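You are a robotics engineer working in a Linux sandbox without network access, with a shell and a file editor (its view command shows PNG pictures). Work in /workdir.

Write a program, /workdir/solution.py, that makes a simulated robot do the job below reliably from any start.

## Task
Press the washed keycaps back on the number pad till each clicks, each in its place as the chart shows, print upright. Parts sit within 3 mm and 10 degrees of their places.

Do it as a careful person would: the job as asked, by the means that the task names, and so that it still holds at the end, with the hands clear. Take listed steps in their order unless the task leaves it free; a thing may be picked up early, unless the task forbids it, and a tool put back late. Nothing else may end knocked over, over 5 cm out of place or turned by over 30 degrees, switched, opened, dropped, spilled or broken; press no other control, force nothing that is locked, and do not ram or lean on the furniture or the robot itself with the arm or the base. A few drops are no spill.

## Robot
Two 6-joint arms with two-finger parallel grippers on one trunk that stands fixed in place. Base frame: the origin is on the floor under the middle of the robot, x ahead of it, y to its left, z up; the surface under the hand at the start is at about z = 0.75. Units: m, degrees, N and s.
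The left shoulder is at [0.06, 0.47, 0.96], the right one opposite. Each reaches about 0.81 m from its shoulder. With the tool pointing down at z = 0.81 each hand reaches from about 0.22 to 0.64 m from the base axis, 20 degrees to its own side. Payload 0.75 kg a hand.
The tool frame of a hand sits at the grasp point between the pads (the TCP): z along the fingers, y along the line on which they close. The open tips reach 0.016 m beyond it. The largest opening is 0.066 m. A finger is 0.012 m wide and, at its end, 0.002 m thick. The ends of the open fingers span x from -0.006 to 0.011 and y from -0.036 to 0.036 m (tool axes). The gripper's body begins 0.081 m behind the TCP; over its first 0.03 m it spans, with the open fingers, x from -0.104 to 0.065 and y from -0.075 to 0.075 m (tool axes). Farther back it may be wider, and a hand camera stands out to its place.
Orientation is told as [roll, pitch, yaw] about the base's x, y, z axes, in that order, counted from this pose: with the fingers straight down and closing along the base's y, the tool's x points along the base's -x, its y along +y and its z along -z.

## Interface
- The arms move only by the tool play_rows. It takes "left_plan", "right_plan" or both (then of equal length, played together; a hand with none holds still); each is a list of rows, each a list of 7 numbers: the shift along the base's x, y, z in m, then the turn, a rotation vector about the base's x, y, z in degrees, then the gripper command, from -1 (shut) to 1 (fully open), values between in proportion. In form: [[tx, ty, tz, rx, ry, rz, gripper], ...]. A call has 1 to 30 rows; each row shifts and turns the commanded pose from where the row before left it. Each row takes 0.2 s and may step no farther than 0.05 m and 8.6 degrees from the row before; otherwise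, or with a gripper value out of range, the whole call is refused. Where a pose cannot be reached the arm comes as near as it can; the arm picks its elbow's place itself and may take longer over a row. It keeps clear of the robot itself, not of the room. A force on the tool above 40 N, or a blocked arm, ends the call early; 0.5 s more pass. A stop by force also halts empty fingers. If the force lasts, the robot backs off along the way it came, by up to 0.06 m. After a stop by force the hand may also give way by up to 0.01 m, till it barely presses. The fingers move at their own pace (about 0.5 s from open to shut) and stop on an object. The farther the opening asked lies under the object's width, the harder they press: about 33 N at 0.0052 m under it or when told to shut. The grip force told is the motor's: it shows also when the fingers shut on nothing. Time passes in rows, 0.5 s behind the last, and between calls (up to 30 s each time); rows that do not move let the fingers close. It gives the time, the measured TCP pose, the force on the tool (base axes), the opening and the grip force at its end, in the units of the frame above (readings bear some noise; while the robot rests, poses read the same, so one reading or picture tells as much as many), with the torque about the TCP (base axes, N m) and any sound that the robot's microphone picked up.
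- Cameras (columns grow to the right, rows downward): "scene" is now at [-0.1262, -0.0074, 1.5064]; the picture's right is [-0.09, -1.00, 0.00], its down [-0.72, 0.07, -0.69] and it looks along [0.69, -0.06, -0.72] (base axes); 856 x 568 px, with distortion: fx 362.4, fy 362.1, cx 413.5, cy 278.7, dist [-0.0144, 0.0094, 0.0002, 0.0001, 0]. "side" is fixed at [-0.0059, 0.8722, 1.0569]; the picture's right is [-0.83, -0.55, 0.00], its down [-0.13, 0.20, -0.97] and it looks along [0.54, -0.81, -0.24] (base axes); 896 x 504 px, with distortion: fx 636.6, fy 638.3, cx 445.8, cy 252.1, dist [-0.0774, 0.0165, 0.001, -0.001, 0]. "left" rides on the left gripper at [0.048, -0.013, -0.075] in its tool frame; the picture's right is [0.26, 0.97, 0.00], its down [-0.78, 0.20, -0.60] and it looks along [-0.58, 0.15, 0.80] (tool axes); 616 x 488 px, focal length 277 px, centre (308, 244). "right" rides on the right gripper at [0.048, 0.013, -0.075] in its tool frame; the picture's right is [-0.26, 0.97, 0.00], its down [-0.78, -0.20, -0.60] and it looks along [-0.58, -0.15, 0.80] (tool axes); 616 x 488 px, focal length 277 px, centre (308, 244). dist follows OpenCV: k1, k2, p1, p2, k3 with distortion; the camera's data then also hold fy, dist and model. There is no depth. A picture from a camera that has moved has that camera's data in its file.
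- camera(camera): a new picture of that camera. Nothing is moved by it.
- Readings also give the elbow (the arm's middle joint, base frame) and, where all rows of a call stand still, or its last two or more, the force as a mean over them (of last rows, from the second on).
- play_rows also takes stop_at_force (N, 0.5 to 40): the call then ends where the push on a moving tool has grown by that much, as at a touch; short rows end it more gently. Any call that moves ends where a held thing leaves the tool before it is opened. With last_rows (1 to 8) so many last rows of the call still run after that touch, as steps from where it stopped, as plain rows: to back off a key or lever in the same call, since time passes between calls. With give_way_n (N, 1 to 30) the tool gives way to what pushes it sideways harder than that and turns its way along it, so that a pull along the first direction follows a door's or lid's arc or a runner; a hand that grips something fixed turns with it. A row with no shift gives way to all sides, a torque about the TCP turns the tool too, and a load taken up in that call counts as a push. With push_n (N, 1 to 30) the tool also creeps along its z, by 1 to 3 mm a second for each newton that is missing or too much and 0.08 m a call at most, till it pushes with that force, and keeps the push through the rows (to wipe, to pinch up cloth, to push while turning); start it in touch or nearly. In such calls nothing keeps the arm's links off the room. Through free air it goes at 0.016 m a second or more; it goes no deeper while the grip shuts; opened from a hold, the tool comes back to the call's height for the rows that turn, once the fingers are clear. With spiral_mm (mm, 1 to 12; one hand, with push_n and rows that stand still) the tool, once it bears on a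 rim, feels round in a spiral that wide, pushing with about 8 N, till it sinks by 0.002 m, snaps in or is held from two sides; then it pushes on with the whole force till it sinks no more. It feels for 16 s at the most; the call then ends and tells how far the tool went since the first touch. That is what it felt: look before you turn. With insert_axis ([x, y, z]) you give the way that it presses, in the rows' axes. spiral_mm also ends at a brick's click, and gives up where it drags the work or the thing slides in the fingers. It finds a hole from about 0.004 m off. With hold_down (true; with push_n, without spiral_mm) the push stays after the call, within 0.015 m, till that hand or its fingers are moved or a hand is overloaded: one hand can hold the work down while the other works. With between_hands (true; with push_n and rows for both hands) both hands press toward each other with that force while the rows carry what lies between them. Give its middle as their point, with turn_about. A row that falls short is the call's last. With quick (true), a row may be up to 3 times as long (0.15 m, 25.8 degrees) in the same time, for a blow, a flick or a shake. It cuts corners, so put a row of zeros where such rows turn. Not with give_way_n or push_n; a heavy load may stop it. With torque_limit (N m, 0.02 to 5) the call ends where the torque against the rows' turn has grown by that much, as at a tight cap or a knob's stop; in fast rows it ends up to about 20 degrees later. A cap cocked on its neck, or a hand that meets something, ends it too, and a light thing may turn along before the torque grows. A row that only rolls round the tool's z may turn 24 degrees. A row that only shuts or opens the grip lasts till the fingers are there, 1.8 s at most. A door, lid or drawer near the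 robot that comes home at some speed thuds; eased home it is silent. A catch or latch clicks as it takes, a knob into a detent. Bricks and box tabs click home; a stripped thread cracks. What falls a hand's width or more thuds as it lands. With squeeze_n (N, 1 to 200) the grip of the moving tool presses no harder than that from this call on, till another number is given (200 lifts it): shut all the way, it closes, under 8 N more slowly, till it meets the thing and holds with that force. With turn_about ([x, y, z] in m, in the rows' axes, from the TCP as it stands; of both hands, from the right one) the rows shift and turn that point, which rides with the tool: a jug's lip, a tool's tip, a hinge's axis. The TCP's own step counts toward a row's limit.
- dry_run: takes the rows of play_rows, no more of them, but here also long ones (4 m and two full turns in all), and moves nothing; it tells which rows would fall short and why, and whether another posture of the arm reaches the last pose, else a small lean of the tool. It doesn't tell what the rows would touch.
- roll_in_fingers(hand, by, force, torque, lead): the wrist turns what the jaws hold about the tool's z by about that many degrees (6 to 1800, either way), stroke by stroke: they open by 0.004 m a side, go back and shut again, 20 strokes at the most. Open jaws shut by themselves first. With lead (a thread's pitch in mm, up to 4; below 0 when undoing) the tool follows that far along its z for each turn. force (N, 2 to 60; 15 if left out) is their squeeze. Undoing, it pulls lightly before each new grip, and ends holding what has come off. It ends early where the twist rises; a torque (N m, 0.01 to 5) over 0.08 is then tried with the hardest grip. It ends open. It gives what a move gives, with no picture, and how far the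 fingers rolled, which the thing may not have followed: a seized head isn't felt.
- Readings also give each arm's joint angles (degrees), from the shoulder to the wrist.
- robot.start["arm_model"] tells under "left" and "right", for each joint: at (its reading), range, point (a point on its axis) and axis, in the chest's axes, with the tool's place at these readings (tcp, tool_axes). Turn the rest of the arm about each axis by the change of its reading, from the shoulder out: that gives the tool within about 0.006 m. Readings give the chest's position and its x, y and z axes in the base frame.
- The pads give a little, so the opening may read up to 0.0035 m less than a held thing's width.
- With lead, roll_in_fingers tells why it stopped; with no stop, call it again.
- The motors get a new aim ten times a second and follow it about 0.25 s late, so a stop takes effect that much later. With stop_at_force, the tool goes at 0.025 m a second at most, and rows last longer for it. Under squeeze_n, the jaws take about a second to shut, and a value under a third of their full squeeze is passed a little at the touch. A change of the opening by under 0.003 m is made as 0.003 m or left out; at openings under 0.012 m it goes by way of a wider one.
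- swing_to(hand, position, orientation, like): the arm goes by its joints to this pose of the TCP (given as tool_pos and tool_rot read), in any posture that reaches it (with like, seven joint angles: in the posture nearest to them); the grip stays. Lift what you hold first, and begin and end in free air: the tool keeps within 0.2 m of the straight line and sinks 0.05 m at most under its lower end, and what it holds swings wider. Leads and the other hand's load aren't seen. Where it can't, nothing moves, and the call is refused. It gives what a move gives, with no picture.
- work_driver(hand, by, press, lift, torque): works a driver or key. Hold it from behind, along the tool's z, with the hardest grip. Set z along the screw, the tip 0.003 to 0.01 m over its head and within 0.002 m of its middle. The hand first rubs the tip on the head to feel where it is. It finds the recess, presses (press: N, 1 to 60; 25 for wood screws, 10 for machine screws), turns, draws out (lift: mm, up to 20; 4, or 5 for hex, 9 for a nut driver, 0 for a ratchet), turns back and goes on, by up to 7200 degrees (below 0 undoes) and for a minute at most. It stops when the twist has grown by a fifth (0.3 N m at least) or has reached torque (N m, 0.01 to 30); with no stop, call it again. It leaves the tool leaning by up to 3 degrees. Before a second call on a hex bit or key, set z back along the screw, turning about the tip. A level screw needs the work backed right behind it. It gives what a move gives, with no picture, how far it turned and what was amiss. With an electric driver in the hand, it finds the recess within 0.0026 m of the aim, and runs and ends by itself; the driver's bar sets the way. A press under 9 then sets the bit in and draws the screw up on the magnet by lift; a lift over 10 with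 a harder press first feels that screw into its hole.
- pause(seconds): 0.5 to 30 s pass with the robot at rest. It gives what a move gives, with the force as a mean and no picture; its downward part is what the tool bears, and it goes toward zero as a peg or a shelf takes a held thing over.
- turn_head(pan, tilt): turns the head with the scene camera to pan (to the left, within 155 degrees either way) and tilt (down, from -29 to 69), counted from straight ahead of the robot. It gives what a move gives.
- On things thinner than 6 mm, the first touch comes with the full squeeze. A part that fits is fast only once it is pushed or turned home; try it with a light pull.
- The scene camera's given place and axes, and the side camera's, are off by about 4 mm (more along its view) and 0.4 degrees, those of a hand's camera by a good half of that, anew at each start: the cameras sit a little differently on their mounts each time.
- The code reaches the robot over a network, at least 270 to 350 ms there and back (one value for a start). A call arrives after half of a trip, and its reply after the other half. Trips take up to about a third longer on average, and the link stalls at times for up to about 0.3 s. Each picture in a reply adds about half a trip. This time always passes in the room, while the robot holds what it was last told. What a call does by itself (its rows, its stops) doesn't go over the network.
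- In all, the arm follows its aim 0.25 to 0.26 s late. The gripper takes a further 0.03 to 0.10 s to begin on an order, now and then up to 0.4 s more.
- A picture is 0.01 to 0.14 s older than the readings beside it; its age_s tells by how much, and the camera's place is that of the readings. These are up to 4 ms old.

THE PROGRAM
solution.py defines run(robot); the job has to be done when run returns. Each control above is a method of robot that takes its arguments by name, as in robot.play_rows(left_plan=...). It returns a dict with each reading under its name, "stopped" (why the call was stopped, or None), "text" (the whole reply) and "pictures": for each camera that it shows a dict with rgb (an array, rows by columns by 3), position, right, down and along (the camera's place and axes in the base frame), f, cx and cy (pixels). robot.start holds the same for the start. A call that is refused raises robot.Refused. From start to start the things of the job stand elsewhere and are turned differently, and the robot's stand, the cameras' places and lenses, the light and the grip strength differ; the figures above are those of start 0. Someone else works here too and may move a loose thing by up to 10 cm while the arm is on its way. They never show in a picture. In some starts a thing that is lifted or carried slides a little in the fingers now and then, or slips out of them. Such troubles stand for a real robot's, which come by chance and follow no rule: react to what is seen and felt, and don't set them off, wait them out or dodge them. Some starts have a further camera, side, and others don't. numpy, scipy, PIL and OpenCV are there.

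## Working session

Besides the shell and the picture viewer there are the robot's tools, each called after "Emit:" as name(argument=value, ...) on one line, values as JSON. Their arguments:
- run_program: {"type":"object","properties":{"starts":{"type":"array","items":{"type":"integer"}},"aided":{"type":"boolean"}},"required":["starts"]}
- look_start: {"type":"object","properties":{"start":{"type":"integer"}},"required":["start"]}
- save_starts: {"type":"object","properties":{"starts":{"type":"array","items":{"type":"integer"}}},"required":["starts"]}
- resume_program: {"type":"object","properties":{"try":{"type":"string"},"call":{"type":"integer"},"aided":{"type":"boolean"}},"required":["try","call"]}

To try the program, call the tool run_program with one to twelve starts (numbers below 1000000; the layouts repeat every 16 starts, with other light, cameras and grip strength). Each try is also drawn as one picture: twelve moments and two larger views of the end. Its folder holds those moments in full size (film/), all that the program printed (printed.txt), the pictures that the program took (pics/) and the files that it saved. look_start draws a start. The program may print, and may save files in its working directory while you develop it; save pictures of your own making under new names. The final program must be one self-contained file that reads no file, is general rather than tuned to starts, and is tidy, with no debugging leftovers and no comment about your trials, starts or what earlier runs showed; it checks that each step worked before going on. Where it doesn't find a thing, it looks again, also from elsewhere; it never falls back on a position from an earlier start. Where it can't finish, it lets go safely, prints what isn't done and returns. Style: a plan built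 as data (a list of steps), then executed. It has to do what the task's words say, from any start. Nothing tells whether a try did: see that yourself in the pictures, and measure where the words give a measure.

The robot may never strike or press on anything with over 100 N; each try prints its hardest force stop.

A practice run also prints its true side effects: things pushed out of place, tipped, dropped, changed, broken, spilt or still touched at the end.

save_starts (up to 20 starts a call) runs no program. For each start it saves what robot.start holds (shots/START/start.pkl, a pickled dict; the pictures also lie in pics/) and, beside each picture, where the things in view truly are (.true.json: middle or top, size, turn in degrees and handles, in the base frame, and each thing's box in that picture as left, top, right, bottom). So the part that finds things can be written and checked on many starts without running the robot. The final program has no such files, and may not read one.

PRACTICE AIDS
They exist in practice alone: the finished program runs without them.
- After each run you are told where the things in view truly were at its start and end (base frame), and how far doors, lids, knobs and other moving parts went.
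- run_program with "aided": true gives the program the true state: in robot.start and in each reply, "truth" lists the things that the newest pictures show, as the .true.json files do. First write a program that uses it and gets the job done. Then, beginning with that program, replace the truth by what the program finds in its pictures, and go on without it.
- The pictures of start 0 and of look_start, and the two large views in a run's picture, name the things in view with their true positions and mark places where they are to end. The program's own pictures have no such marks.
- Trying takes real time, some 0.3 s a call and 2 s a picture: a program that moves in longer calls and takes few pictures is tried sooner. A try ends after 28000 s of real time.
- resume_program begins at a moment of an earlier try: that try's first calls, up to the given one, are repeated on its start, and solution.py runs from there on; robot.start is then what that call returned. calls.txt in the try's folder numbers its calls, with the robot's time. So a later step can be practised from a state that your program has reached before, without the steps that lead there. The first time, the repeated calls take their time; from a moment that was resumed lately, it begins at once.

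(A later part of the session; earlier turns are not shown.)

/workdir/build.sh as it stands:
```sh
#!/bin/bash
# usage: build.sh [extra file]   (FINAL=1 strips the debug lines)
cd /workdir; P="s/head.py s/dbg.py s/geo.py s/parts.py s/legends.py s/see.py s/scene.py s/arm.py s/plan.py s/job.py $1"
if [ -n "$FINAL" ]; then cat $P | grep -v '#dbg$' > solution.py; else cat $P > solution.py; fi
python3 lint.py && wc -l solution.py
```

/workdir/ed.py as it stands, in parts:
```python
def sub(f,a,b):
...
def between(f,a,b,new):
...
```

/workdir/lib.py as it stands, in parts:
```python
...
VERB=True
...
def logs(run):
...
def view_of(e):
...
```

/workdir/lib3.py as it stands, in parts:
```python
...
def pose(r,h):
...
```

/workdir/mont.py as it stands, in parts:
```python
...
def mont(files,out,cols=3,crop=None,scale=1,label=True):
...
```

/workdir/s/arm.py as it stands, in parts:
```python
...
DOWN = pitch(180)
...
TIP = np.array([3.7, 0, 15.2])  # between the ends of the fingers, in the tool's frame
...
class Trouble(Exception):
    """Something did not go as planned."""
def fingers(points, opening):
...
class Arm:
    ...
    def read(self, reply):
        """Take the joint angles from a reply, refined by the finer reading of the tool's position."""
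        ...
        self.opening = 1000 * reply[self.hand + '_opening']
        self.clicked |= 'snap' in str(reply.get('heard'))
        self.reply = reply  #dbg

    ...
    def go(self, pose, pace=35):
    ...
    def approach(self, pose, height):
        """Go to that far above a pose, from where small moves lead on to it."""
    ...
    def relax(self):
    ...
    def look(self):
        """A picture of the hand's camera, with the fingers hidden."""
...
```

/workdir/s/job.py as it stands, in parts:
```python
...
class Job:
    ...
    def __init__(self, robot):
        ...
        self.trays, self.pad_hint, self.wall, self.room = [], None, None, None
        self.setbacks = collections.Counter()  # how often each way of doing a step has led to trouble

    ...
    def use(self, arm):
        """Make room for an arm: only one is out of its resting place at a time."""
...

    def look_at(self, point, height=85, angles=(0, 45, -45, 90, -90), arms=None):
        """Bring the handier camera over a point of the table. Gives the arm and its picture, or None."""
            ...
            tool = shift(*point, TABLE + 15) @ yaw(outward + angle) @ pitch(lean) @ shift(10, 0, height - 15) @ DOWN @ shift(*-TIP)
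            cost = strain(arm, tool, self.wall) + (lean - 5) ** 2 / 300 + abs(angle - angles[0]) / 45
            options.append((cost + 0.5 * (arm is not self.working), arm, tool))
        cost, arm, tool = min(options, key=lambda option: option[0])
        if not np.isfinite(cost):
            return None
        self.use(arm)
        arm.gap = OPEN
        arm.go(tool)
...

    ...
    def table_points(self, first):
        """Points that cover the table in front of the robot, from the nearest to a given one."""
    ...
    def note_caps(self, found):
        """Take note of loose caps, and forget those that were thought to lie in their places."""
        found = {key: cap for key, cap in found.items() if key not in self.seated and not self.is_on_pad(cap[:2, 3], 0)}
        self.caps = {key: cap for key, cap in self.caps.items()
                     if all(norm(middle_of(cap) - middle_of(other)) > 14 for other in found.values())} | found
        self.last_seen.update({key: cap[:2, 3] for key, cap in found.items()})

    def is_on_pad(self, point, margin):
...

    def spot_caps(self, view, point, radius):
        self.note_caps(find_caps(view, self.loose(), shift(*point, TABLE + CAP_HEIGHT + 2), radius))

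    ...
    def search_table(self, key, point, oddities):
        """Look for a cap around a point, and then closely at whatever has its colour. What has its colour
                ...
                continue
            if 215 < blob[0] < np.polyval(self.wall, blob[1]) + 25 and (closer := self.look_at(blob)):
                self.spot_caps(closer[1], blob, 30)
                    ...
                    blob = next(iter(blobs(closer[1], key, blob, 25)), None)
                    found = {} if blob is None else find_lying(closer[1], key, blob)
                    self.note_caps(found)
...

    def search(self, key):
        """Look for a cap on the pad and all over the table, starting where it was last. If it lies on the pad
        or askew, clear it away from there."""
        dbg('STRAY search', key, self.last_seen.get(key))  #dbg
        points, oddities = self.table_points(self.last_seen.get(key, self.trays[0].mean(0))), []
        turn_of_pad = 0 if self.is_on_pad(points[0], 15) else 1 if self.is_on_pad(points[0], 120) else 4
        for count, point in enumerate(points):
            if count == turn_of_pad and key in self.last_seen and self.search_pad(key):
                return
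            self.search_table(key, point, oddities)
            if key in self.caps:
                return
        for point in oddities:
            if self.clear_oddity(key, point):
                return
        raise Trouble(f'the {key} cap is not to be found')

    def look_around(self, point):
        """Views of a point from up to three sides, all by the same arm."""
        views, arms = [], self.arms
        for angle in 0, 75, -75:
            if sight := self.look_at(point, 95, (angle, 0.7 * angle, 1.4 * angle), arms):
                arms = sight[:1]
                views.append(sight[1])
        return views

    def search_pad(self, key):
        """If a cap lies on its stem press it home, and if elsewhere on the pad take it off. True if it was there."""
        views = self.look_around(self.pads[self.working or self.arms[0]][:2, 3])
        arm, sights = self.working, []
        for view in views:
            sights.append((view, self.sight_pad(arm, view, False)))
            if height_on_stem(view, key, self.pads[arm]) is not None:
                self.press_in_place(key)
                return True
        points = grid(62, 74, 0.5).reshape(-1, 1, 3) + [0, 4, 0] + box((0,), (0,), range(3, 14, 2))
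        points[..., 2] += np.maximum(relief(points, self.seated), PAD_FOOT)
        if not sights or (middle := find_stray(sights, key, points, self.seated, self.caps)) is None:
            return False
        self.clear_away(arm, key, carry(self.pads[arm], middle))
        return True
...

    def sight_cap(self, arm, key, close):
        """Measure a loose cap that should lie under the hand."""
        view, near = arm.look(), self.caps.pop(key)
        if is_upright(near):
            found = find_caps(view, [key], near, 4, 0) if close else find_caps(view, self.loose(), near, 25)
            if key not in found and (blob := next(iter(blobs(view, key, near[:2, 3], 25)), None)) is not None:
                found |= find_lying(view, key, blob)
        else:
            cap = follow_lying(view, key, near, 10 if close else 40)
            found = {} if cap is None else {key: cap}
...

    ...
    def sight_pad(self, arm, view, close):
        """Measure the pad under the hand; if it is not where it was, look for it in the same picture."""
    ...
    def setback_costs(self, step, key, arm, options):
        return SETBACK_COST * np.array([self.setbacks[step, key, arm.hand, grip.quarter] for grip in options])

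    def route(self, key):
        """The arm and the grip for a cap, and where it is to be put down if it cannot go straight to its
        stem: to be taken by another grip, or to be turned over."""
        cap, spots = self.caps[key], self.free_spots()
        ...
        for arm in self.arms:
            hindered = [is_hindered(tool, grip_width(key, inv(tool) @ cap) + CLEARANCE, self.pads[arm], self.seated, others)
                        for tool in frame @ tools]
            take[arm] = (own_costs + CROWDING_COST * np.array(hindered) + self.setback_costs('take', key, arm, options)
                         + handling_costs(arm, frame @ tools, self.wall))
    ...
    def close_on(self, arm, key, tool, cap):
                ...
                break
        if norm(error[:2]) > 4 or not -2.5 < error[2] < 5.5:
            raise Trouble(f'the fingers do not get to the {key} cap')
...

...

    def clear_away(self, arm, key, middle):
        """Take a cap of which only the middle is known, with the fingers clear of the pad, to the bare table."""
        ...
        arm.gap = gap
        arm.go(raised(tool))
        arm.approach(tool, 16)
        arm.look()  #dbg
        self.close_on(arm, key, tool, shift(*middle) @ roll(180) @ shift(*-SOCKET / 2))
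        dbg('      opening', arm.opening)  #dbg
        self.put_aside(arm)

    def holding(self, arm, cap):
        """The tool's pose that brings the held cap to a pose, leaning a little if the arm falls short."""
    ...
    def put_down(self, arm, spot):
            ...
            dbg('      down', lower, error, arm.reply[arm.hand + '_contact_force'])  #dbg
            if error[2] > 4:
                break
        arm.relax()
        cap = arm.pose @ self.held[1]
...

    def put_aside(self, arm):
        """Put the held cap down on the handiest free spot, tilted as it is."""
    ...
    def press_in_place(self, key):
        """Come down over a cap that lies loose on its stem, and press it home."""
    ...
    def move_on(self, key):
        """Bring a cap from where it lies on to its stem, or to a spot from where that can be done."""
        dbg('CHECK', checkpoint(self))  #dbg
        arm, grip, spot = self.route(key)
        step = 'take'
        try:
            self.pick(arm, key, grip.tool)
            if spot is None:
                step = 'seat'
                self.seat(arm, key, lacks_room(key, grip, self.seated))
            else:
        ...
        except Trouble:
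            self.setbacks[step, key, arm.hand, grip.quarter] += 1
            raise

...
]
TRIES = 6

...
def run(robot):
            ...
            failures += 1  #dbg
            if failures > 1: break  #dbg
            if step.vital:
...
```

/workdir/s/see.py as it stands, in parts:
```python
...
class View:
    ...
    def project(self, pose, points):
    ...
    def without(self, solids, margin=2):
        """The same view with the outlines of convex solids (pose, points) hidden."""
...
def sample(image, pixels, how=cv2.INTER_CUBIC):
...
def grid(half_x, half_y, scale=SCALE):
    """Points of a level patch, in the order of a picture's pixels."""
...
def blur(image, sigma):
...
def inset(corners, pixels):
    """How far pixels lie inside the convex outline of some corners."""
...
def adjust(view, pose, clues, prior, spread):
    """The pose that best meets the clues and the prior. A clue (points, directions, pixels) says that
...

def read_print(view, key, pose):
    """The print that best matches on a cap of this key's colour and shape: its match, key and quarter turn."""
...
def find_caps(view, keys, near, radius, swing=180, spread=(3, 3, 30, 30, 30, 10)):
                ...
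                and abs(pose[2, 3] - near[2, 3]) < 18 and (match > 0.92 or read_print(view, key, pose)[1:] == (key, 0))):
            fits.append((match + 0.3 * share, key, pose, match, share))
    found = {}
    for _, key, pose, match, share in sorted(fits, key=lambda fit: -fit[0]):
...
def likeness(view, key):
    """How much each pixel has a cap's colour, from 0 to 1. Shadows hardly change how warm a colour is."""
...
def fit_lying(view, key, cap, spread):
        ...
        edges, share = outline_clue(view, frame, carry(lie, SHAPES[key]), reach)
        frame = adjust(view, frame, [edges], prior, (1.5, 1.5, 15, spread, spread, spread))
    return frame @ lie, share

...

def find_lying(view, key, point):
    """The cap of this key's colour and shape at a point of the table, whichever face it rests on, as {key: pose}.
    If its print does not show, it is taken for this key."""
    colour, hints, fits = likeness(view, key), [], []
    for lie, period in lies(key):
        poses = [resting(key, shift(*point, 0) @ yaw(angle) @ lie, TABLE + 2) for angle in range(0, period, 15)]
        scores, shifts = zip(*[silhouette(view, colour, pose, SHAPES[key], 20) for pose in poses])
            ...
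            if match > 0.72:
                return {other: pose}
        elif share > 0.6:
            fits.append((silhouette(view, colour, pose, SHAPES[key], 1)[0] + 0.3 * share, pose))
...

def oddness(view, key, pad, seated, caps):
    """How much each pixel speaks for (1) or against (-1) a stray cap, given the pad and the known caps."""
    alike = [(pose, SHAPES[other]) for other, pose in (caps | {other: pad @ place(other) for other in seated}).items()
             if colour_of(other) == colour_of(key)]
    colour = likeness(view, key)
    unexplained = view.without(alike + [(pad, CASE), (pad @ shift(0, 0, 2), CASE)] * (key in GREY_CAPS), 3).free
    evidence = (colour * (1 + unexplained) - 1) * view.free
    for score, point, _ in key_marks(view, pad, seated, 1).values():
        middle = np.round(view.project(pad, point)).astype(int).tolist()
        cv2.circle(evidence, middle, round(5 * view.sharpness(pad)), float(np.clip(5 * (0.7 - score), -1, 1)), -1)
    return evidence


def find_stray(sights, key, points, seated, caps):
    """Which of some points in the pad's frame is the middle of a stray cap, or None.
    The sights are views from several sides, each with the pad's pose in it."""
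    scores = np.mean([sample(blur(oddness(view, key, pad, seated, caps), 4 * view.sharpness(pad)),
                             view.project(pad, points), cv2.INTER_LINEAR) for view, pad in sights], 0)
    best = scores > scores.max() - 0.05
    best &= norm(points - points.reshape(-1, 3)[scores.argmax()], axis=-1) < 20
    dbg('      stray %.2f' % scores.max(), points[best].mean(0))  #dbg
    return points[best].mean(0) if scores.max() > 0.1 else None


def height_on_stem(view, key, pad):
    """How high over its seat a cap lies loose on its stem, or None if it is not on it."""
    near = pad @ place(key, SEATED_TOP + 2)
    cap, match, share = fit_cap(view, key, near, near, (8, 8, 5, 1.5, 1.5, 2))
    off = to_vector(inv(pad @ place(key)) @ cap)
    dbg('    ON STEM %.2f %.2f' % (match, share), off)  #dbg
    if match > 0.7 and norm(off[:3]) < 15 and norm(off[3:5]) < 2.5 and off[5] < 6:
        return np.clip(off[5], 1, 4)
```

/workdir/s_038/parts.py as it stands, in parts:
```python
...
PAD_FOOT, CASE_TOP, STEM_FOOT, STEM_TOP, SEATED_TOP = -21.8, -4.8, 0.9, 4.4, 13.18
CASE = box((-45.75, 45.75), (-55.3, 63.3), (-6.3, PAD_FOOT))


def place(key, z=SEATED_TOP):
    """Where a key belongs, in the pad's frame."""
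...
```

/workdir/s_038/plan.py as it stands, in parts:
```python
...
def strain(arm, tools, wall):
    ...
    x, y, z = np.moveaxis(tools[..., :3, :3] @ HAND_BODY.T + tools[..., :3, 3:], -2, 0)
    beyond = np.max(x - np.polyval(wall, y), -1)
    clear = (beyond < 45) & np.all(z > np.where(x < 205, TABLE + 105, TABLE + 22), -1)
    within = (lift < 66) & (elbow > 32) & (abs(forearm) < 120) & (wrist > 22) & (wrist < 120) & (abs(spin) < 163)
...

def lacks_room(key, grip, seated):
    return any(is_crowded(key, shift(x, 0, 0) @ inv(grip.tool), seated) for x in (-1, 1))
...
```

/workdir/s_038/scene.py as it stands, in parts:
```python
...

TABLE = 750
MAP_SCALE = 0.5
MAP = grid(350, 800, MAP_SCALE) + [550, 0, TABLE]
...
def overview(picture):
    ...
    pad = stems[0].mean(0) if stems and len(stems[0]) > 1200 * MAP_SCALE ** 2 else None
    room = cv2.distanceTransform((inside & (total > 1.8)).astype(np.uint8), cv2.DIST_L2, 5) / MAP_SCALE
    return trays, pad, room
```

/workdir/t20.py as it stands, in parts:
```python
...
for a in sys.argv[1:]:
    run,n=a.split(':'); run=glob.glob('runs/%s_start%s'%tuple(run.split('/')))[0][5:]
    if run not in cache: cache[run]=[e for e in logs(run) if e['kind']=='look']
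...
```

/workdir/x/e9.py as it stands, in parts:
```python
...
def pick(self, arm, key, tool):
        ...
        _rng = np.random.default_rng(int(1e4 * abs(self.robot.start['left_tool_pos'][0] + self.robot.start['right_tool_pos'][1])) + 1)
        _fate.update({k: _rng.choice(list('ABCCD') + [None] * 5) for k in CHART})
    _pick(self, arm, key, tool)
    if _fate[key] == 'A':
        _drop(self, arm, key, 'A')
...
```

```bash
cd /workdir && cp -r s s_039 && cat ed.py && cat > p1.py <<'E'
from ed import *
# ---- heights of loose caps
sub('s/see.py','''def read_print(view, key, pose):''','''def near_height(view, pose, z):
    """The same pose, slid along the line of sight to within a few millimetres of a height.
    A cap's size in a picture tells its distance only roughly."""
    sight = (pose - view.pose)[:3, 3]
    return shift(*sight * (np.clip(pose[2, 3], z - 3.5, z + 3.5) - pose[2, 3]) / sight[2]) @ pose


def read_print(view, key, pose):''')
sub('s/see.py','''            fits.append((match + 0.3 * share, key, pose, match, share))
''','''            fits.append((match + 0.3 * share, key, near_height(view, pose, near[2, 3]), match, share))
''')
sub('s/see.py','''        frame = adjust(view, frame, [edges], prior, (1.5, 1.5, 15, spread, spread, spread))
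''','''        frame = adjust(view, frame, [edges], prior, (1.5, 1.5, 15, spread, spread, 0.1 if reach > 2 else 1))
        frame = near_height(view, frame, prior[2, 3])
''')
sub('s/see.py','''def find_lying(view, key, point):
    """The cap of this key's colour and shape at a point of the table, whichever face it rests on, as {key: pose}.
    If its print does not show, it is taken for this key."""''','''def find_lying(view, key, point, floor):
    """The cap of this key's colour and shape at a point of a level floor, whichever face it rests on,
    as {key: pose}. If its print does not show, it is taken for this key."""''')
sub('s/see.py','@ lie, TABLE + 2) for angle','@ lie, floor) for angle')
sub('s/see.py','''                return {other: pose}
''','''                return {other: near_height(view, pose, hint[2, 3])}
''')
between('s/see.py','def oddness(','def height_on_stem(','''def oddness(view, key, pad, seated, caps):
    """How much each pixel looks like the middle of a stray cap, up to 1, given the pad and the known caps.
    A grey cap has the pad's colour, and shows on it only by its edges and by what it hides."""
    alike = [(pose, SHAPES[other]) for other, pose in (caps | {other: pad @ place(other) for other in seated}).items()
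             if colour_of(other) == colour_of(key)]
    colour, sharpness = likeness(view, key), view.sharpness(pad)
    odd = view.without(alike + [(pad, CASE), (pad @ shift(0, 0, 2), CASE)] * (key in GREY_CAPS), 3).free
    if key in GREY_CAPS:
        smooth = view.without([(pad @ place(other, 0), SWITCH) for other in CHART] + seated_solids(pad, seated), 3).free
        smooth *= 1 - view.without([(pad @ shift(0, 0, CASE_TOP), CASE * [0.88, 0.88, 0])], 1).free
        slope = norm(np.gradient(np.log(blur(view.grey, 0.8) + 15)), axis=0)
        odd = odd + cv2.dilate(smooth * np.clip(slope / 0.04 - 1, 0, 1), np.ones((7, 7)))
    for score, point, _ in key_marks(view, pad, seated, 1).values():
        if score < 0.8:
            middle = np.round(view.project(pad, point)).astype(int).tolist()
            cv2.circle(odd, middle, round(5 * sharpness), float(min(4 * (0.85 - score), 1)), -1)
    return blur(odd * colour, 5 * sharpness) - blur((1 - colour) * view.free, 2.5 * sharpness)


def find_stray(sights, key, points, seated, caps, tried):
    """The one of some points in the pad's frame that is most like the middle of a stray cap, and how much so.
    The sights are views from several sides, each with the pad's pose in it. Places tried in vain count less."""
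    scores = np.mean([sample(oddness(view, key, pad, seated, caps), view.project(pad, points), cv2.INTER_LINEAR)
                      for view, pad in sights], 0)
    for point in tried:
        scores -= 0.15 * np.exp(-np.sum((points - point)[..., :2] ** 2, -1) / 100)
    best = scores >= scores.max() - 0.2 * abs(scores.max())
    best &= norm(points - points.reshape(-1, 3)[scores.argmax()], axis=-1) < 20
    dbg('      stray %.2f' % scores.max(), points[best].mean(0))  #dbg
    return points[best].mean(0), scores.max()


''')
sub('s/parts.py','''(-6.3, PAD_FOOT))
''','''(-6.3, PAD_FOOT))
SWITCH = np.vstack([box((-half, half), (-half, half), (z,))
                    for half, z in ((7.5, CASE_TOP), (6, STEM_FOOT), (2, STEM_TOP))])
''')
# ---- the table
sub('s/scene.py','TABLE = 750\n','TABLE, TRAY_FLOOR = 750, 754\n')
sub('s/scene.py','''    room = cv2.distanceTransform((inside & (total > 1.8)).astype(np.uint8), cv2.DIST_L2, 5) / MAP_SCALE
    return trays, pad, room''','''    _, labels = cv2.connectedComponents((inside & (total > 1.8)).astype(np.uint8))
    bare = labels == np.bincount(labels[labels > 0], minlength=1).argmax()
    return trays, pad, cv2.distanceTransform(bare.astype(np.uint8), cv2.DIST_L2, 5) / MAP_SCALE''')
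# ---- planning
sub('s/plan.py','''    beyond = np.max(x - np.polyval(wall, y), -1)
''','''    beyond = np.max(x - np.maximum(np.polyval(wall, y), tools[..., :1, 3] - 25), -1)
''')
sub('s/plan.py','''def lacks_room(''','''def meets_rim(tool, opening, trays):
    """Whether the open fingers stand across the rim of a tray that is close by."""
    tips = carry(tool, np.vstack(fingers(TIP, opening)))[:, :2]
    return any(abs(inset(tray, tips).mean()) < opening / 2 + 10 and np.ptp(inset(tray, tips)) > 0.75 * opening
               for tray in trays)


def lacks_room(''')
sub('s/arm.py','''        self.clicked |=''','''        self.load = reply[self.hand + '_contact_force'][2]
        self.clicked |=''')
# ---- the job
J='s/job.py'
sub(J,'''        self.setbacks = collections''','''        self.groped = []  # points where the fingers have felt for a stray cap
        self.setbacks = collections''')
between(J,'    def look_at(','            cost = strain','''    def look_at(self, point, height=85, angles=(0, 45, -45, 90, -90), arms=None, ahead=10):
        """Bring the handier camera over a point of the table. Gives the arm and its picture, or None."""
        options = []
        for arm, angle, lean in itertools.product(arms or self.arms, angles, (0, 20, -20, 40, -40)):
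            outward = np.degrees(np.arctan2(*(point - arm.shoulder[:2])[::-1]))
            tool = (shift(*point, TABLE + 15) @ yaw(outward + angle) @ pitch(lean) @ shift(ahead, 0, height - 15)
                    @ DOWN @ shift(*-TIP))
''')
sub(J,'''    def spot_caps(''','''    def is_open(self, point):
        """Whether a point lies among the trays or on the bare table, and not on other things."""
        room = self.room.flat[norm(MAP[..., :2] - point, axis=-1).argmin()]
        return inset(np.vstack(self.trays), point) > -25 or room > 12 and point[0] < np.polyval(self.wall, point[1]) + 90

    def floor_at(self, point):
        return TRAY_FLOOR if any(inset(tray, point) > 0 for tray in self.trays) else TABLE

    def spot_caps(''')
sub(J,'''            if 215 < blob[0] < np.polyval(self.wall, blob[1]) + 25 and (closer''','''            if self.is_open(blob) and (closer''')
sub(J,'find_lying(closer[1], key, blob)','find_lying(closer[1], key, blob, self.floor_at(blob))')
sub(J,'''        found = {key: cap for key, cap in found.items() if key not in self.seated and not self.is_on_pad(cap[:2, 3], 0)}
''','''        found = {key: cap for key, cap in found.items()
                 if key not in self.seated and self.is_open(cap[:2, 3]) and not self.is_on_pad(cap[:2, 3], 0)}
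''')
between(J,'    def search(self','    def sight_cap(','''    def search(self, key):
        """Look for a cap on the pad and all over the table, starting where it was last. If it lies on the pad
        or askew, clear it away from there."""
        dbg('STRAY search', key, self.last_seen.get(key))  #dbg
        if self.setbacks['search', key] < 2:
            points, oddities = self.table_points(self.last_seen.get(key, self.trays[0].mean(0))), []
            turn_of_pad = 0 if self.is_on_pad(points[0], 15) else 1 if self.is_on_pad(points[0], 120) else 4
            for count, point in enumerate(points):
                if count == turn_of_pad and key in self.last_seen and self.search_pad(key, 0.48):
                    return
                self.search_table(key, point, oddities)
                if key in self.caps:
                    return
            if any(self.clear_oddity(key, point) for point in oddities) or self.search_pad(key, 0.15):
                return
        self.setbacks['search', key] += 1
        raise Trouble(f'the {key} cap is not to be found')

    def look_around(self, point):
        """Views of a point from up to three sides, all by the same arm."""
        views, arms = [], self.arms
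        for angle in 0, 75, -75:
            if sight := self.look_at(point, 95, (angle, 0.7 * angle, 1.4 * angle), arms, -12):
                arms = sight[:1]
                views.append(sight[1])
        return views

    def spot_stray(self, sights, key, points):
        """The likeliest middle of a stray cap among points in the pad's frame, and how likely it is."""
        pad = self.pads[self.working]
        tried = [carry(inv(pad), point) for point in self.groped]
        middle, score = find_stray(sights, key, points, self.seated, self.caps, tried)
        return carry(pad, middle), score

    def search_pad(self, key, least_score):
        """If a cap lies on its stem press it home, and if elsewhere on the pad take it off. True if it was there."""
        sights = []
        for view in self.look_around(self.pads[self.working or self.arms[0]][:2, 3]):
            sights.append((view, self.sight_pad(self.working, view, False)))
            if height_on_stem(view, key, sights[-1][1]) is not None:
                self.press_in_place(key)
                return True
        if not sights:
            return False
        points = grid(80, 90, 0.5).reshape(-1, 1, 3) + [0, 4, 0] + box((0,), (0,), range(3, 14, 2))
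        points[..., 2] += np.maximum(relief(points, self.seated), PAD_FOOT)
        middle, score = self.spot_stray(sights, key, points)
        if score < least_score or not self.is_on_pad(middle[:2], 16):
            return False
        self.clear_away([self.working], key, middle)
        return True

    def clear_oddity(self, key, point):
        """If something of a cap's colour and size lies askew at a point of the table, move it. True if so."""
        views = self.look_around(point)
        if len(views) < 2:
            return False
        pad = self.pads[self.working]
        points = grid(20, 20, 0.5).reshape(-1, 1, 3) + [*point, self.floor_at(point)] + box((0,), (0,), range(8, 21, 2))
        middle, score = self.spot_stray([(view, pad) for view in views], key, carry(inv(pad), points))
        if score < 0.48:
            return False
        self.clear_away([self.working], key, middle)
        return True

''')
sub(J,'''        view, near = arm.look(), self.caps.pop(key)
''','''        view, near = arm.look(), self.caps.pop(key)
        floor = self.floor_at(near[:2, 3])
        near = shift(*near[:2, 3], floor + CAP_HEIGHT) @ shift(*-near[:3, 3]) @ near if is_upright(near) else resting(key, near, floor)
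''')
sub(J,'found |= find_lying(view, key, blob)','found |= find_lying(view, key, blob, floor)')
sub(J,'''        return SETBACK_COST * np.array([self.setbacks[step, key, arm.hand, grip.quarter] for grip in options])''','''        return SETBACK_COST * np.square([self.setbacks[step, key, arm.hand, grip.quarter] for grip in options])''')
sub(J,'''        stem: to be taken by another grip, or to be turned over."""''','''        stem: to be taken by another grip, or to be turned over. None if no grip will do."""''')
between(J,'            hindered = [is_hind','            take[arm] =','''            gaps = [grip_width(key, inv(tool) @ cap) + CLEARANCE for tool in frame @ tools]
            hindered = [is_hindered(tool, gap, self.pads[arm], self.seated, others) or meets_rim(tool, gap, self.trays)
                        for tool, gap in zip(frame @ tools, gaps)]
''')
sub(J,'''        if not np.isfinite(cost):
            raise Trouble(f'the {key} cap or its place is out of reach')
        return arm, grip, None if spot is None else resting(key, spot @ inv(frame) @ cap, TABLE)
''','''        if not np.isfinite(cost):
            return None
        return arm, grip, None if spot is None else resting(key, spot @ inv(frame) @ cap, TABLE)
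''')
sub(J,'not -2.5 < error[2] < 5.5','not -4.5 < error[2] < 5.5')
between(J,'    def clear_away(','        arm.go(raised(tool))\n        arm.approach(tool, 16)','''    def clear_away(self, arms, key, middle):
        """Take a cap of which only the middle is known, with the fingers clear of the pad, to the bare table."""
        gap, options = 36 + 2 * stretch(key).max(), []
        for arm, angle, lean in itertools.product(arms, range(0, 360, 15), (0, 15, -15, 30, -30, 42)):
            tool = shift(*middle) @ shift(0, 0, -3) @ yaw(angle) @ pitch(lean) @ DOWN @ shift(*-TIP)
            higher = max(shortfall(inv(self.pads[arm]) @ tool, np.arange(0, gap + 4, 4), self.seated) + 1.5, 0)
            tool, way = shift(0, 0, higher) @ tool, ('clear', key, angle % 180 // 45)
            options.append((handling_costs(arm, tool, self.wall) + higher + abs(lean) / 10 + SETBACK_COST * self.setbacks[way]
                            + DETOUR_COST * meets_rim(tool, gap, self.trays), arm, way, tool))
        cost, arm, way, tool = min(options, key=lambda option: option[0])
        dbg('STRAY clear', key, 'cost %.1f' % cost, carry(inv(self.pads[arm]), middle), carry(inv(self.pads[arm]) @ tool, TIP), heading(inv(self.pads[arm]) @ tool))  #dbg
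        self.setbacks[way] += 1
        self.last_seen[key] = middle[:2]
        self.groped.append(middle)
        if not np.isfinite(cost):
            raise Trouble(f'the {key} cap is out of reach')
        self.use(arm)
        arm.gap = gap
''')
sub(J,'''        dbg('      opening', arm.opening)  #dbg
        self.put_aside(arm)
''','''        dbg('      opening', arm.opening)  #dbg
        self.groped.clear()
        self.put_aside(arm)
''')
sub(J,'''            if error[2] > 4:
                break
        arm.relax()''','''            if error[2] > 4 or arm.load > 20:
                break
        arm.relax()''')
between(J,'''        """Bring a cap from where it lies on to its stem, or''','        step = \'take\'','''        """Bring a cap from where it lies on to its stem, or to a spot from where that can be done.
        If it lies where no proper grip works, it is first taken anyhow to the bare table."""
        dbg('CHECK', checkpoint(self))  #dbg
        if self.setbacks['take', key] > 2 or not (route := self.route(key)):
            self.setbacks['take', key] = 0
            self.clear_away(self.arms, key, middle_of(self.caps.pop(key)))
            return
        arm, grip, spot = route
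''')
sub(J,'''            self.setbacks[step, key, arm.hand, grip.quarter] += 1
            raise''','''            self.setbacks.update([(step, key), (step, key, arm.hand, grip.quarter)])
            raise''')
sub(J,'TRIES = 6','TRIES = 8')
E
python3 p1.py && ./build.sh x/e9.py
```

```text
def sub(f,a,b):
    s=open(f).read(); assert a in s,(f,a); open(f,'w').write(s.replace(a,b))
def between(f,a,b,new):
    s=open(f).read(); i=s.index(a); j=s.index(b,i+1) if b else len(s); open(f,'w').write(s[:i]+new+s[j:])
1854 solution.py
```

```bash
cd /workdir && cat > p2.py <<'E'
from ed import *
J='s/job.py'
sub('s/see.py','z - 3.5, z + 3.5','z - 4, z + 4')
sub('s/scene.py','TABLE, TRAY_FLOOR = 750, 754\n','TABLE = 750\n')
between(J,'    def is_open(','    def spot_caps(','''    def is_open(self, point):
        """Whether a point lies among the trays or on the bare table, and not on or close to other things."""
        room, beyond = self.room.flat[norm(MAP[..., :2] - point, axis=-1).argmin()], point[0] - np.polyval(self.wall, point[1])
        return len(self.trays) < 2 or inset(np.vstack(self.trays), point) > -25 or beyond < 70 and room > max(beyond, 12)

    def floor_at(self, point):
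        """The height of the tray or the table at a point, as the arms read it."""
        return TABLE + (4 if any(inset(tray, point) > 0 for tray in self.trays) else -2)

''')
sub(J,'''        near = shift(*near[:2, 3], floor + CAP_HEIGHT) @ shift(*-near[:3, 3]) @ near if is_upright(near) else resting(key, near, floor)
        if is_upright(near):
''','''        if is_upright(near):
            near = shift(0, 0, floor + CAP_HEIGHT - near[2, 3]) @ near
''')
sub(J,'cap = follow_lying(view, key, near, 10 if close else 40)','cap = follow_lying(view, key, resting(key, near, floor), 12 if close else 40)')
sub(J,'shift(*point, TABLE + CAP_HEIGHT + 2), radius','shift(*point, self.floor_at(point) + CAP_HEIGHT), radius')
E
python3 p2.py && ./build.sh x/e9.py && cat t17.py t18.py | head -70
```

```text
1855 solution.py
exec(open('lib.py').read())
for a in sys.argv[1:]:
    run,n,keys,rad=a.split(':'); run='%s_start%s'%tuple(run.split('/'))
    e=[e for e in logs(run) if e['kind']=='look'][int(n)-1]; view=view_of(e)
    tip=carry(e['pose'],TIP); near=shift(tip[0],tip[1],765); keys=list(CHART) if keys=='all' else keys.split(',')
    print(a); t=time.time(); find_caps(view,keys,near,int(rad)); print('  t',round(time.time()-t,1))
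    if os.environ.get('H'):
      for k,hint in legend_hints(view,keys,near,int(rad))[:6]:
        pose,m,s=fit_cap(view,k,hint,hint,(3,3,30,30,30,10)); print('   hint',k,to_vector(hint),'->',to_vector(pose),round(m,2),round(s,2))
exec(open('lib.py').read()); exec(open('ds.py').read())
ims=[]; n=ok=0; extra=0
for s,key0,t0,look,things in dataset():
    v=view_of(look); tip=carry(look['pose'],TIP)
    for t in things[1:]:
        key=t['name'].split()[0]; c=1000*np.array(t['centre'])
        px=v.project(np.eye(4),c)
        if norm(c[:2]-tip[:2])>(60 if t['tilt']==0 and key!=key0 else 120) or not v.shows(px+box((-25,25),(-25,25),(0,))[:,:2]).all(): continue
        B=blobs(v,key,tip[:2],140); b=min(B,key=lambda b:norm(b-c[:2]),default=None)
        if b is None or norm(b-c[:2])>25: print('NO BLOB',s,key0,key); continue
        out=[]; dbg=lambda *a: out.append(' '.join(map(str,a)))
        r=find_lying(v,key,b); p=r.get(key); n+=1; out=[" ".join(out)]
        tilt=None if p is None else angle_between(p[:3,2],np.eye(3)[2]); good=p is not None and abs(tilt-t['tilt'])<15; ok+=good
        if not good or t['tilt']: print(s,key0,'d%d'%norm(c[:2]-tip[:2]),'truth',t['tilt'],t['yaw'],'' if good else 'BAD',out[0].strip())
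        if p is not None and (not good or t['tilt'] and key==key0):
            px=v.project(p,SHAPES[key].mean(0)); S=1.7
            im=cv2.resize(cv2.getRectSubPix(np.ascontiguousarray(v.rgb[...,::-1]).astype(np.uint8),(85,85),tuple(map(float,px))),None,fx=S,fy=S,interpolation=cv2.INTER_CUBIC)
            for ring,col in ((SHAPES[key][:16],(0,255,0)),(SHAPES[key][-16:],(0,0,255))):
                cv2.polylines(im,[np.round((v.project(p,ring)-px+42.5)*S-0.5).astype(np.int32)],True,col,1)
            cv2.putText(im,'%d %s %d'%(s,key,t['tilt']),(2,12),0,0.45,(255,0,0),1); ims.append(im)
print(ok,n); mont(ims,'v/a.png',8)
```

```bash
cd /workdir && sed -i 's/r=find_lying(v,key,b)/r=find_lying(v,key,b,float(os.environ.get("FL",752 if c[2]>759.5 else 748)))/' t18.py && cat ds.py | head -20; python3 t18.py 2>&1 | cut -c1-170 | tail -50
```

```text
def dataset():
    D=[]
    for s in (10,12,14):
        for e in logs('037_start%d'%s):
            if e['kind']=='look': look=e
            if e['kind']=='truth':
                t=[t for t in e['things'] if t['name'].startswith(e['key'])][0]
                D.append((s,e['key'],t,look,e['things']))
    return D
10 lock d17 truth 97 -93.0  reads star 0.14       reads star 0.20       lying lock | 1.10 t94 h175 z746 | 0.74 t94 h-86 z747
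10 slash d10 truth 97 169.0  reads minus 0.08       lying slash | 1.01 t99 h-9 z745
10 nine d11 truth 180 2.0  reads eight 0.24       lying nine | 1.23 t178 h0 z753 | 1.04 t100 h178 z753 | 1.01 t103 h90 z753
10 five d40 truth 97 90.0  reads one 0.29       lying five | 1.11 t96 h89 z744 | 1.03 t177 h0 z743 | 1.02 t93 h-84 z745
10 one d42 truth 97 40.0  reads seven 0.16       lying one | 1.17 t95 h-139 z747 | 0.96 t88 h39 z749
10 two d8 truth 97 -93.0  reads star 0.14       lying lock | 1.06 t94 h174 z746 | 0.88 t88 h-5 z747
10 enter d22 truth 180 -161.0  reads enter 0.30       lying enter | 1.18 t175 h14 z745 | 1.13 t97 h-165 z746 | 1.12 t87 h15 z749
12 star d23 truth 97 155.0  reads minus 0.53       reads minus 0.13       lying star | 1.12 t99 h61 z751
12 nine d82 truth 97 155.0  reads minus 0.18       reads lock 0.16       lying star | 1.00 t98 h61 z753
12 five d38 truth 97 67.0  reads two 0.24       lying one | 1.10 t96 h-113 z746 | 0.89 t90 h66 z745 | 0.74 t97 h-178 z745
12 one d40 truth 97 67.0  reads seven 0.16       lying one | 1.08 t97 h-112 z748 | 0.86 t103 h147 z748
14 nine d10 truth 97 179.0  reads one 0.19       lying nine | 1.09 t97 h0 z747 | 0.80 t101 h79 z749
14 plus d56 truth 97 179.0  reads seven 0.23       lying nine | 1.14 t96 h0 z748
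14 five d22 truth 97 161.0  reads five 0.35       lying five | 1.05 t96 h-108 z747 | 0.74 t96 h-177 z746
14 one d48 truth 180 22.0  reads four 0.28       lying one | 1.11 t178 h23 z744 | 0.98 t93 h-62 z746 | 0.94 t94 h116 z745
14 two d22 truth 180 -106.0  reads four 0.28       lying two | 1.00 t175 h-13 z743 | 0.68 t108 h-100 z743
38 38
```

```bash
cd /workdir && cat > t26.py <<'E'
exec(open('lib.py').read())
import re
ims=[]; cache={}
for a in sys.argv[1:]:
    run,n,key=a.split(':'); run=glob.glob('runs/%s_start%s'%tuple(run.split('/')))[0][5:]
    if run not in cache: cache[run]=[e for e in logs(run) if e['kind']=='look']
    v=view_of(cache[run][int(n)-1]); tip=carry(cache[run][int(n)-1]['pose'],TIP)
    B=blobs(v,key,tip[:2],60); print(a,len(B))
    if not B: continue
    r=find_lying(v,key,B[0],748 if len(a)%1==0 and not os.environ.get('T') else 754)
    im=cv2.resize(np.clip(v.rgb[...,::-1]*1.3,0,255).astype(np.uint8),None,fx=3,fy=3,interpolation=cv2.INTER_CUBIC); c=v.project(np.eye(4),np.r_[B[0],760])
    for k,p in r.items():
        for ring,col in ((SHAPES[k][:16],(0,255,0)),(SHAPES[k][-16:],(0,0,255))): cv2.polylines(im,[np.round(v.project(p,ring)*3+1).astype(np.int32)],True,col,1)
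    c=np.round(c*3).astype(int); x0=np.clip(c[0]-160,0,im.shape[1]-320); y0=np.clip(c[1]-140,0,im.shape[0]-280)
    im=im[y0:y0+280,x0:x0+320].copy(); cv2.putText(im,a,(5,20),0,0.6,(0,0,255),2); ims.append(im)
mont(ims,'v/b.png',4)
E
python3 t26.py 039/6:276:one 039/6:277:one 039/6:278:one 039/4:299:zero 039/4:300:zero 039/7:255:seven 039/7:258:seven 039/6:56:star | cut -c1-150
```

```text
039/6:276:one 1
      reads four 0.31
      lying one | 1.11 t179 h29 z746 | 0.90 t101 h-60 z746 | 0.88 t105 h119 z748
039/6:277:one 1
      reads four 0.33
      lying one | 1.08 t177 h29 z744 | 0.90 t93 h-60 z747 | 0.89 t88 h119 z744
039/6:278:one 1
      reads one 0.16
      lying one | 0.92 t178 h29 z747
039/4:299:zero 2
      reads zero 0.14
      lying zero | 1.05 t177 h87 z745 | 0.92 t101 h89 z746 | 0.76 t90 h90 z747
039/4:300:zero 2
      reads zero 0.25
      lying zero | 0.93 t175 h91 z743 | 0.90 t109 h-89 z747 | 0.73 t93 h0 z745
039/7:255:seven 1
      reads six 0.28
      lying seven | 1.13 t93 h-57 z747 | 0.92 t91 h121 z746
039/7:258:seven 1
      reads one 0.35
      lying seven | 1.13 t100 h-56 z747 | 0.78 t96 h122 z746
039/6:56:star 3
      reads minus 0.13
      reads minus 0.07
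      lying star | 1.18 t96 h-167 z747 | 0.74 t179 h12 z748
```

View /workdir/v/b.png

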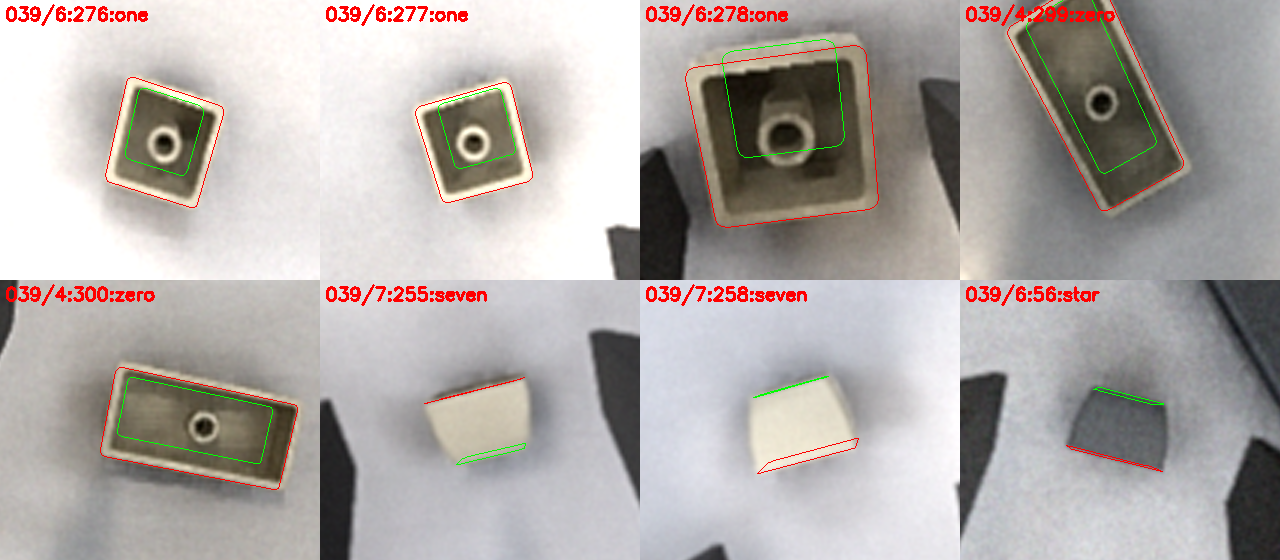

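```bash
cd /workdir && cat > t27.py <<'E'
exec(open('lib.py').read()); VERB=False
C=pickle.load(open('padcases.pkl','rb'))
for c in C:
    S=[(view_of(e),pad) for e,pad in c['sights']]
    points = grid(80, 90, 0.5).reshape(-1, 1, 3) + [0, 4, 0] + box((0,), (0,), range(3, 14, 2))
    points[..., 2] += np.maximum(relief(points, c['seated']), PAD_FOOT)
    p,sc=find_stray(S,c['key'],points,c['seated'],{},[])
    print(c['run'][-1],c['n'],c['key'],c['truth'],'%.2f'%sc,p,'' if c['truth'] is None else 'err %.0f'%norm((p-c['truth'])[:2]))
E
python3 t27.py; python3 -c "
import pickle; print(pickle.load(open('shots/10/start.pkl','rb'))['left_tool_pos'])"
```

```text
0 52 dot None 0.32 [-22.9  -70.9  -13.83] 
0 79 slash [-101.23  -30.58  -15.67] 0.36 [ -4.51 -33.33   2.83] err 97
0 106 minus [39.35 17.77  4.58] 0.61 [30.99 22.58  2.87] err 10
0 531 nine [23.07 16.98  4.75] 0.87 [21.17 20.19  4.43] err 4
0 571 enter [175.16 -11.53  -8.31] -0.19 [-28.  -18.    8.4] err 203
2 50 dot None 0.92 [ 12.3  -46.43   6.37] 
2 159 one [-111.99  147.42  -12.19] 0.06 [ -9.  -86.   -8.8] err 255
4 39 star [ 27.99  88.82 -16.26] 0.40 [ 30.23  79.86 -13.84] err 9
4 142 nine [ 86.11 -62.22 -22.25] 0.27 [ 80.  -63.   -8.8] err 6
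4 213 zero None 0.27 [ 80.  -62.   -8.8] 
6 31 lock [-64.94 107.01 -12.73] 0.10 [-64.4  94.  -10.4] err 13
6 48 star [ -5.47  81.91 -12.97] 0.54 [ -5.06  78.92 -13.83] err 3
6 149 three [ 9.3  -7.58  8.42] 0.86 [  9.15 -10.36   8.61] err 3
6 187 seven [-70.89 -28.59 -14.95] 0.43 [-69.32 -33.23 -13.54] err 5
6 220 enter [ 63.6  -37.42 -20.64] 0.32 [ 70.47 -37.57 -13.56] err 7
7 24 four [-23.26  -0.66   5.97] 0.92 [-20.41  -4.62   7.14] err 5
7 58 star [19.62 39.57  4.83] 0.45 [21.36 31.54  5.27] err 8
7 104 slash [ 12.52 117.8  -16.86] 0.23 [ 23.29 -40.47   0.55] err 159
7 178 three [24.7  -8.12  2.37] 0.96 [23.02 -8.62  3.43] err 2
7 204 nine [16.91 16.55  5.  ] 0.96 [16.73 15.24  6.5 ] err 1
7 236 seven [-7.19 54.12  2.34] 0.83 [-6.64 54.74  3.87] err 1
9 19 four [ -45.29 -142.77  -24.75] -0.31 [-72.64  82.72 -13.26] err 227
9 62 dot None -0.00 [-28.     0.    16.18] 
9 123 minus [37.47 26.88  1.64] 0.73 [29.47 26.22  2.57] err 8
[0.3564, 0.2176, 1.0101]
```

```bash
cd /workdir && python3 - <<'E'
from ed import *
sub('s/job.py','        if score < 0.48:\n','        if score < 0.25:\n')
sub('x/e9.py',"for k in CHART})\n","for k in CHART})\n        if abs(self.robot.start['left_tool_pos'][0] - 0.3564) + abs(self.robot.start['left_tool_pos'][1] - 0.2176) < 0.001: _fate.update(dict.fromkeys(CHART))\n")
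sub('s/job.py',"            if failures > 1: break  #dbg","            if failures > 2: break  #dbg")
E
./build.sh x/e9.py
```

```text
1856 solution.py
```

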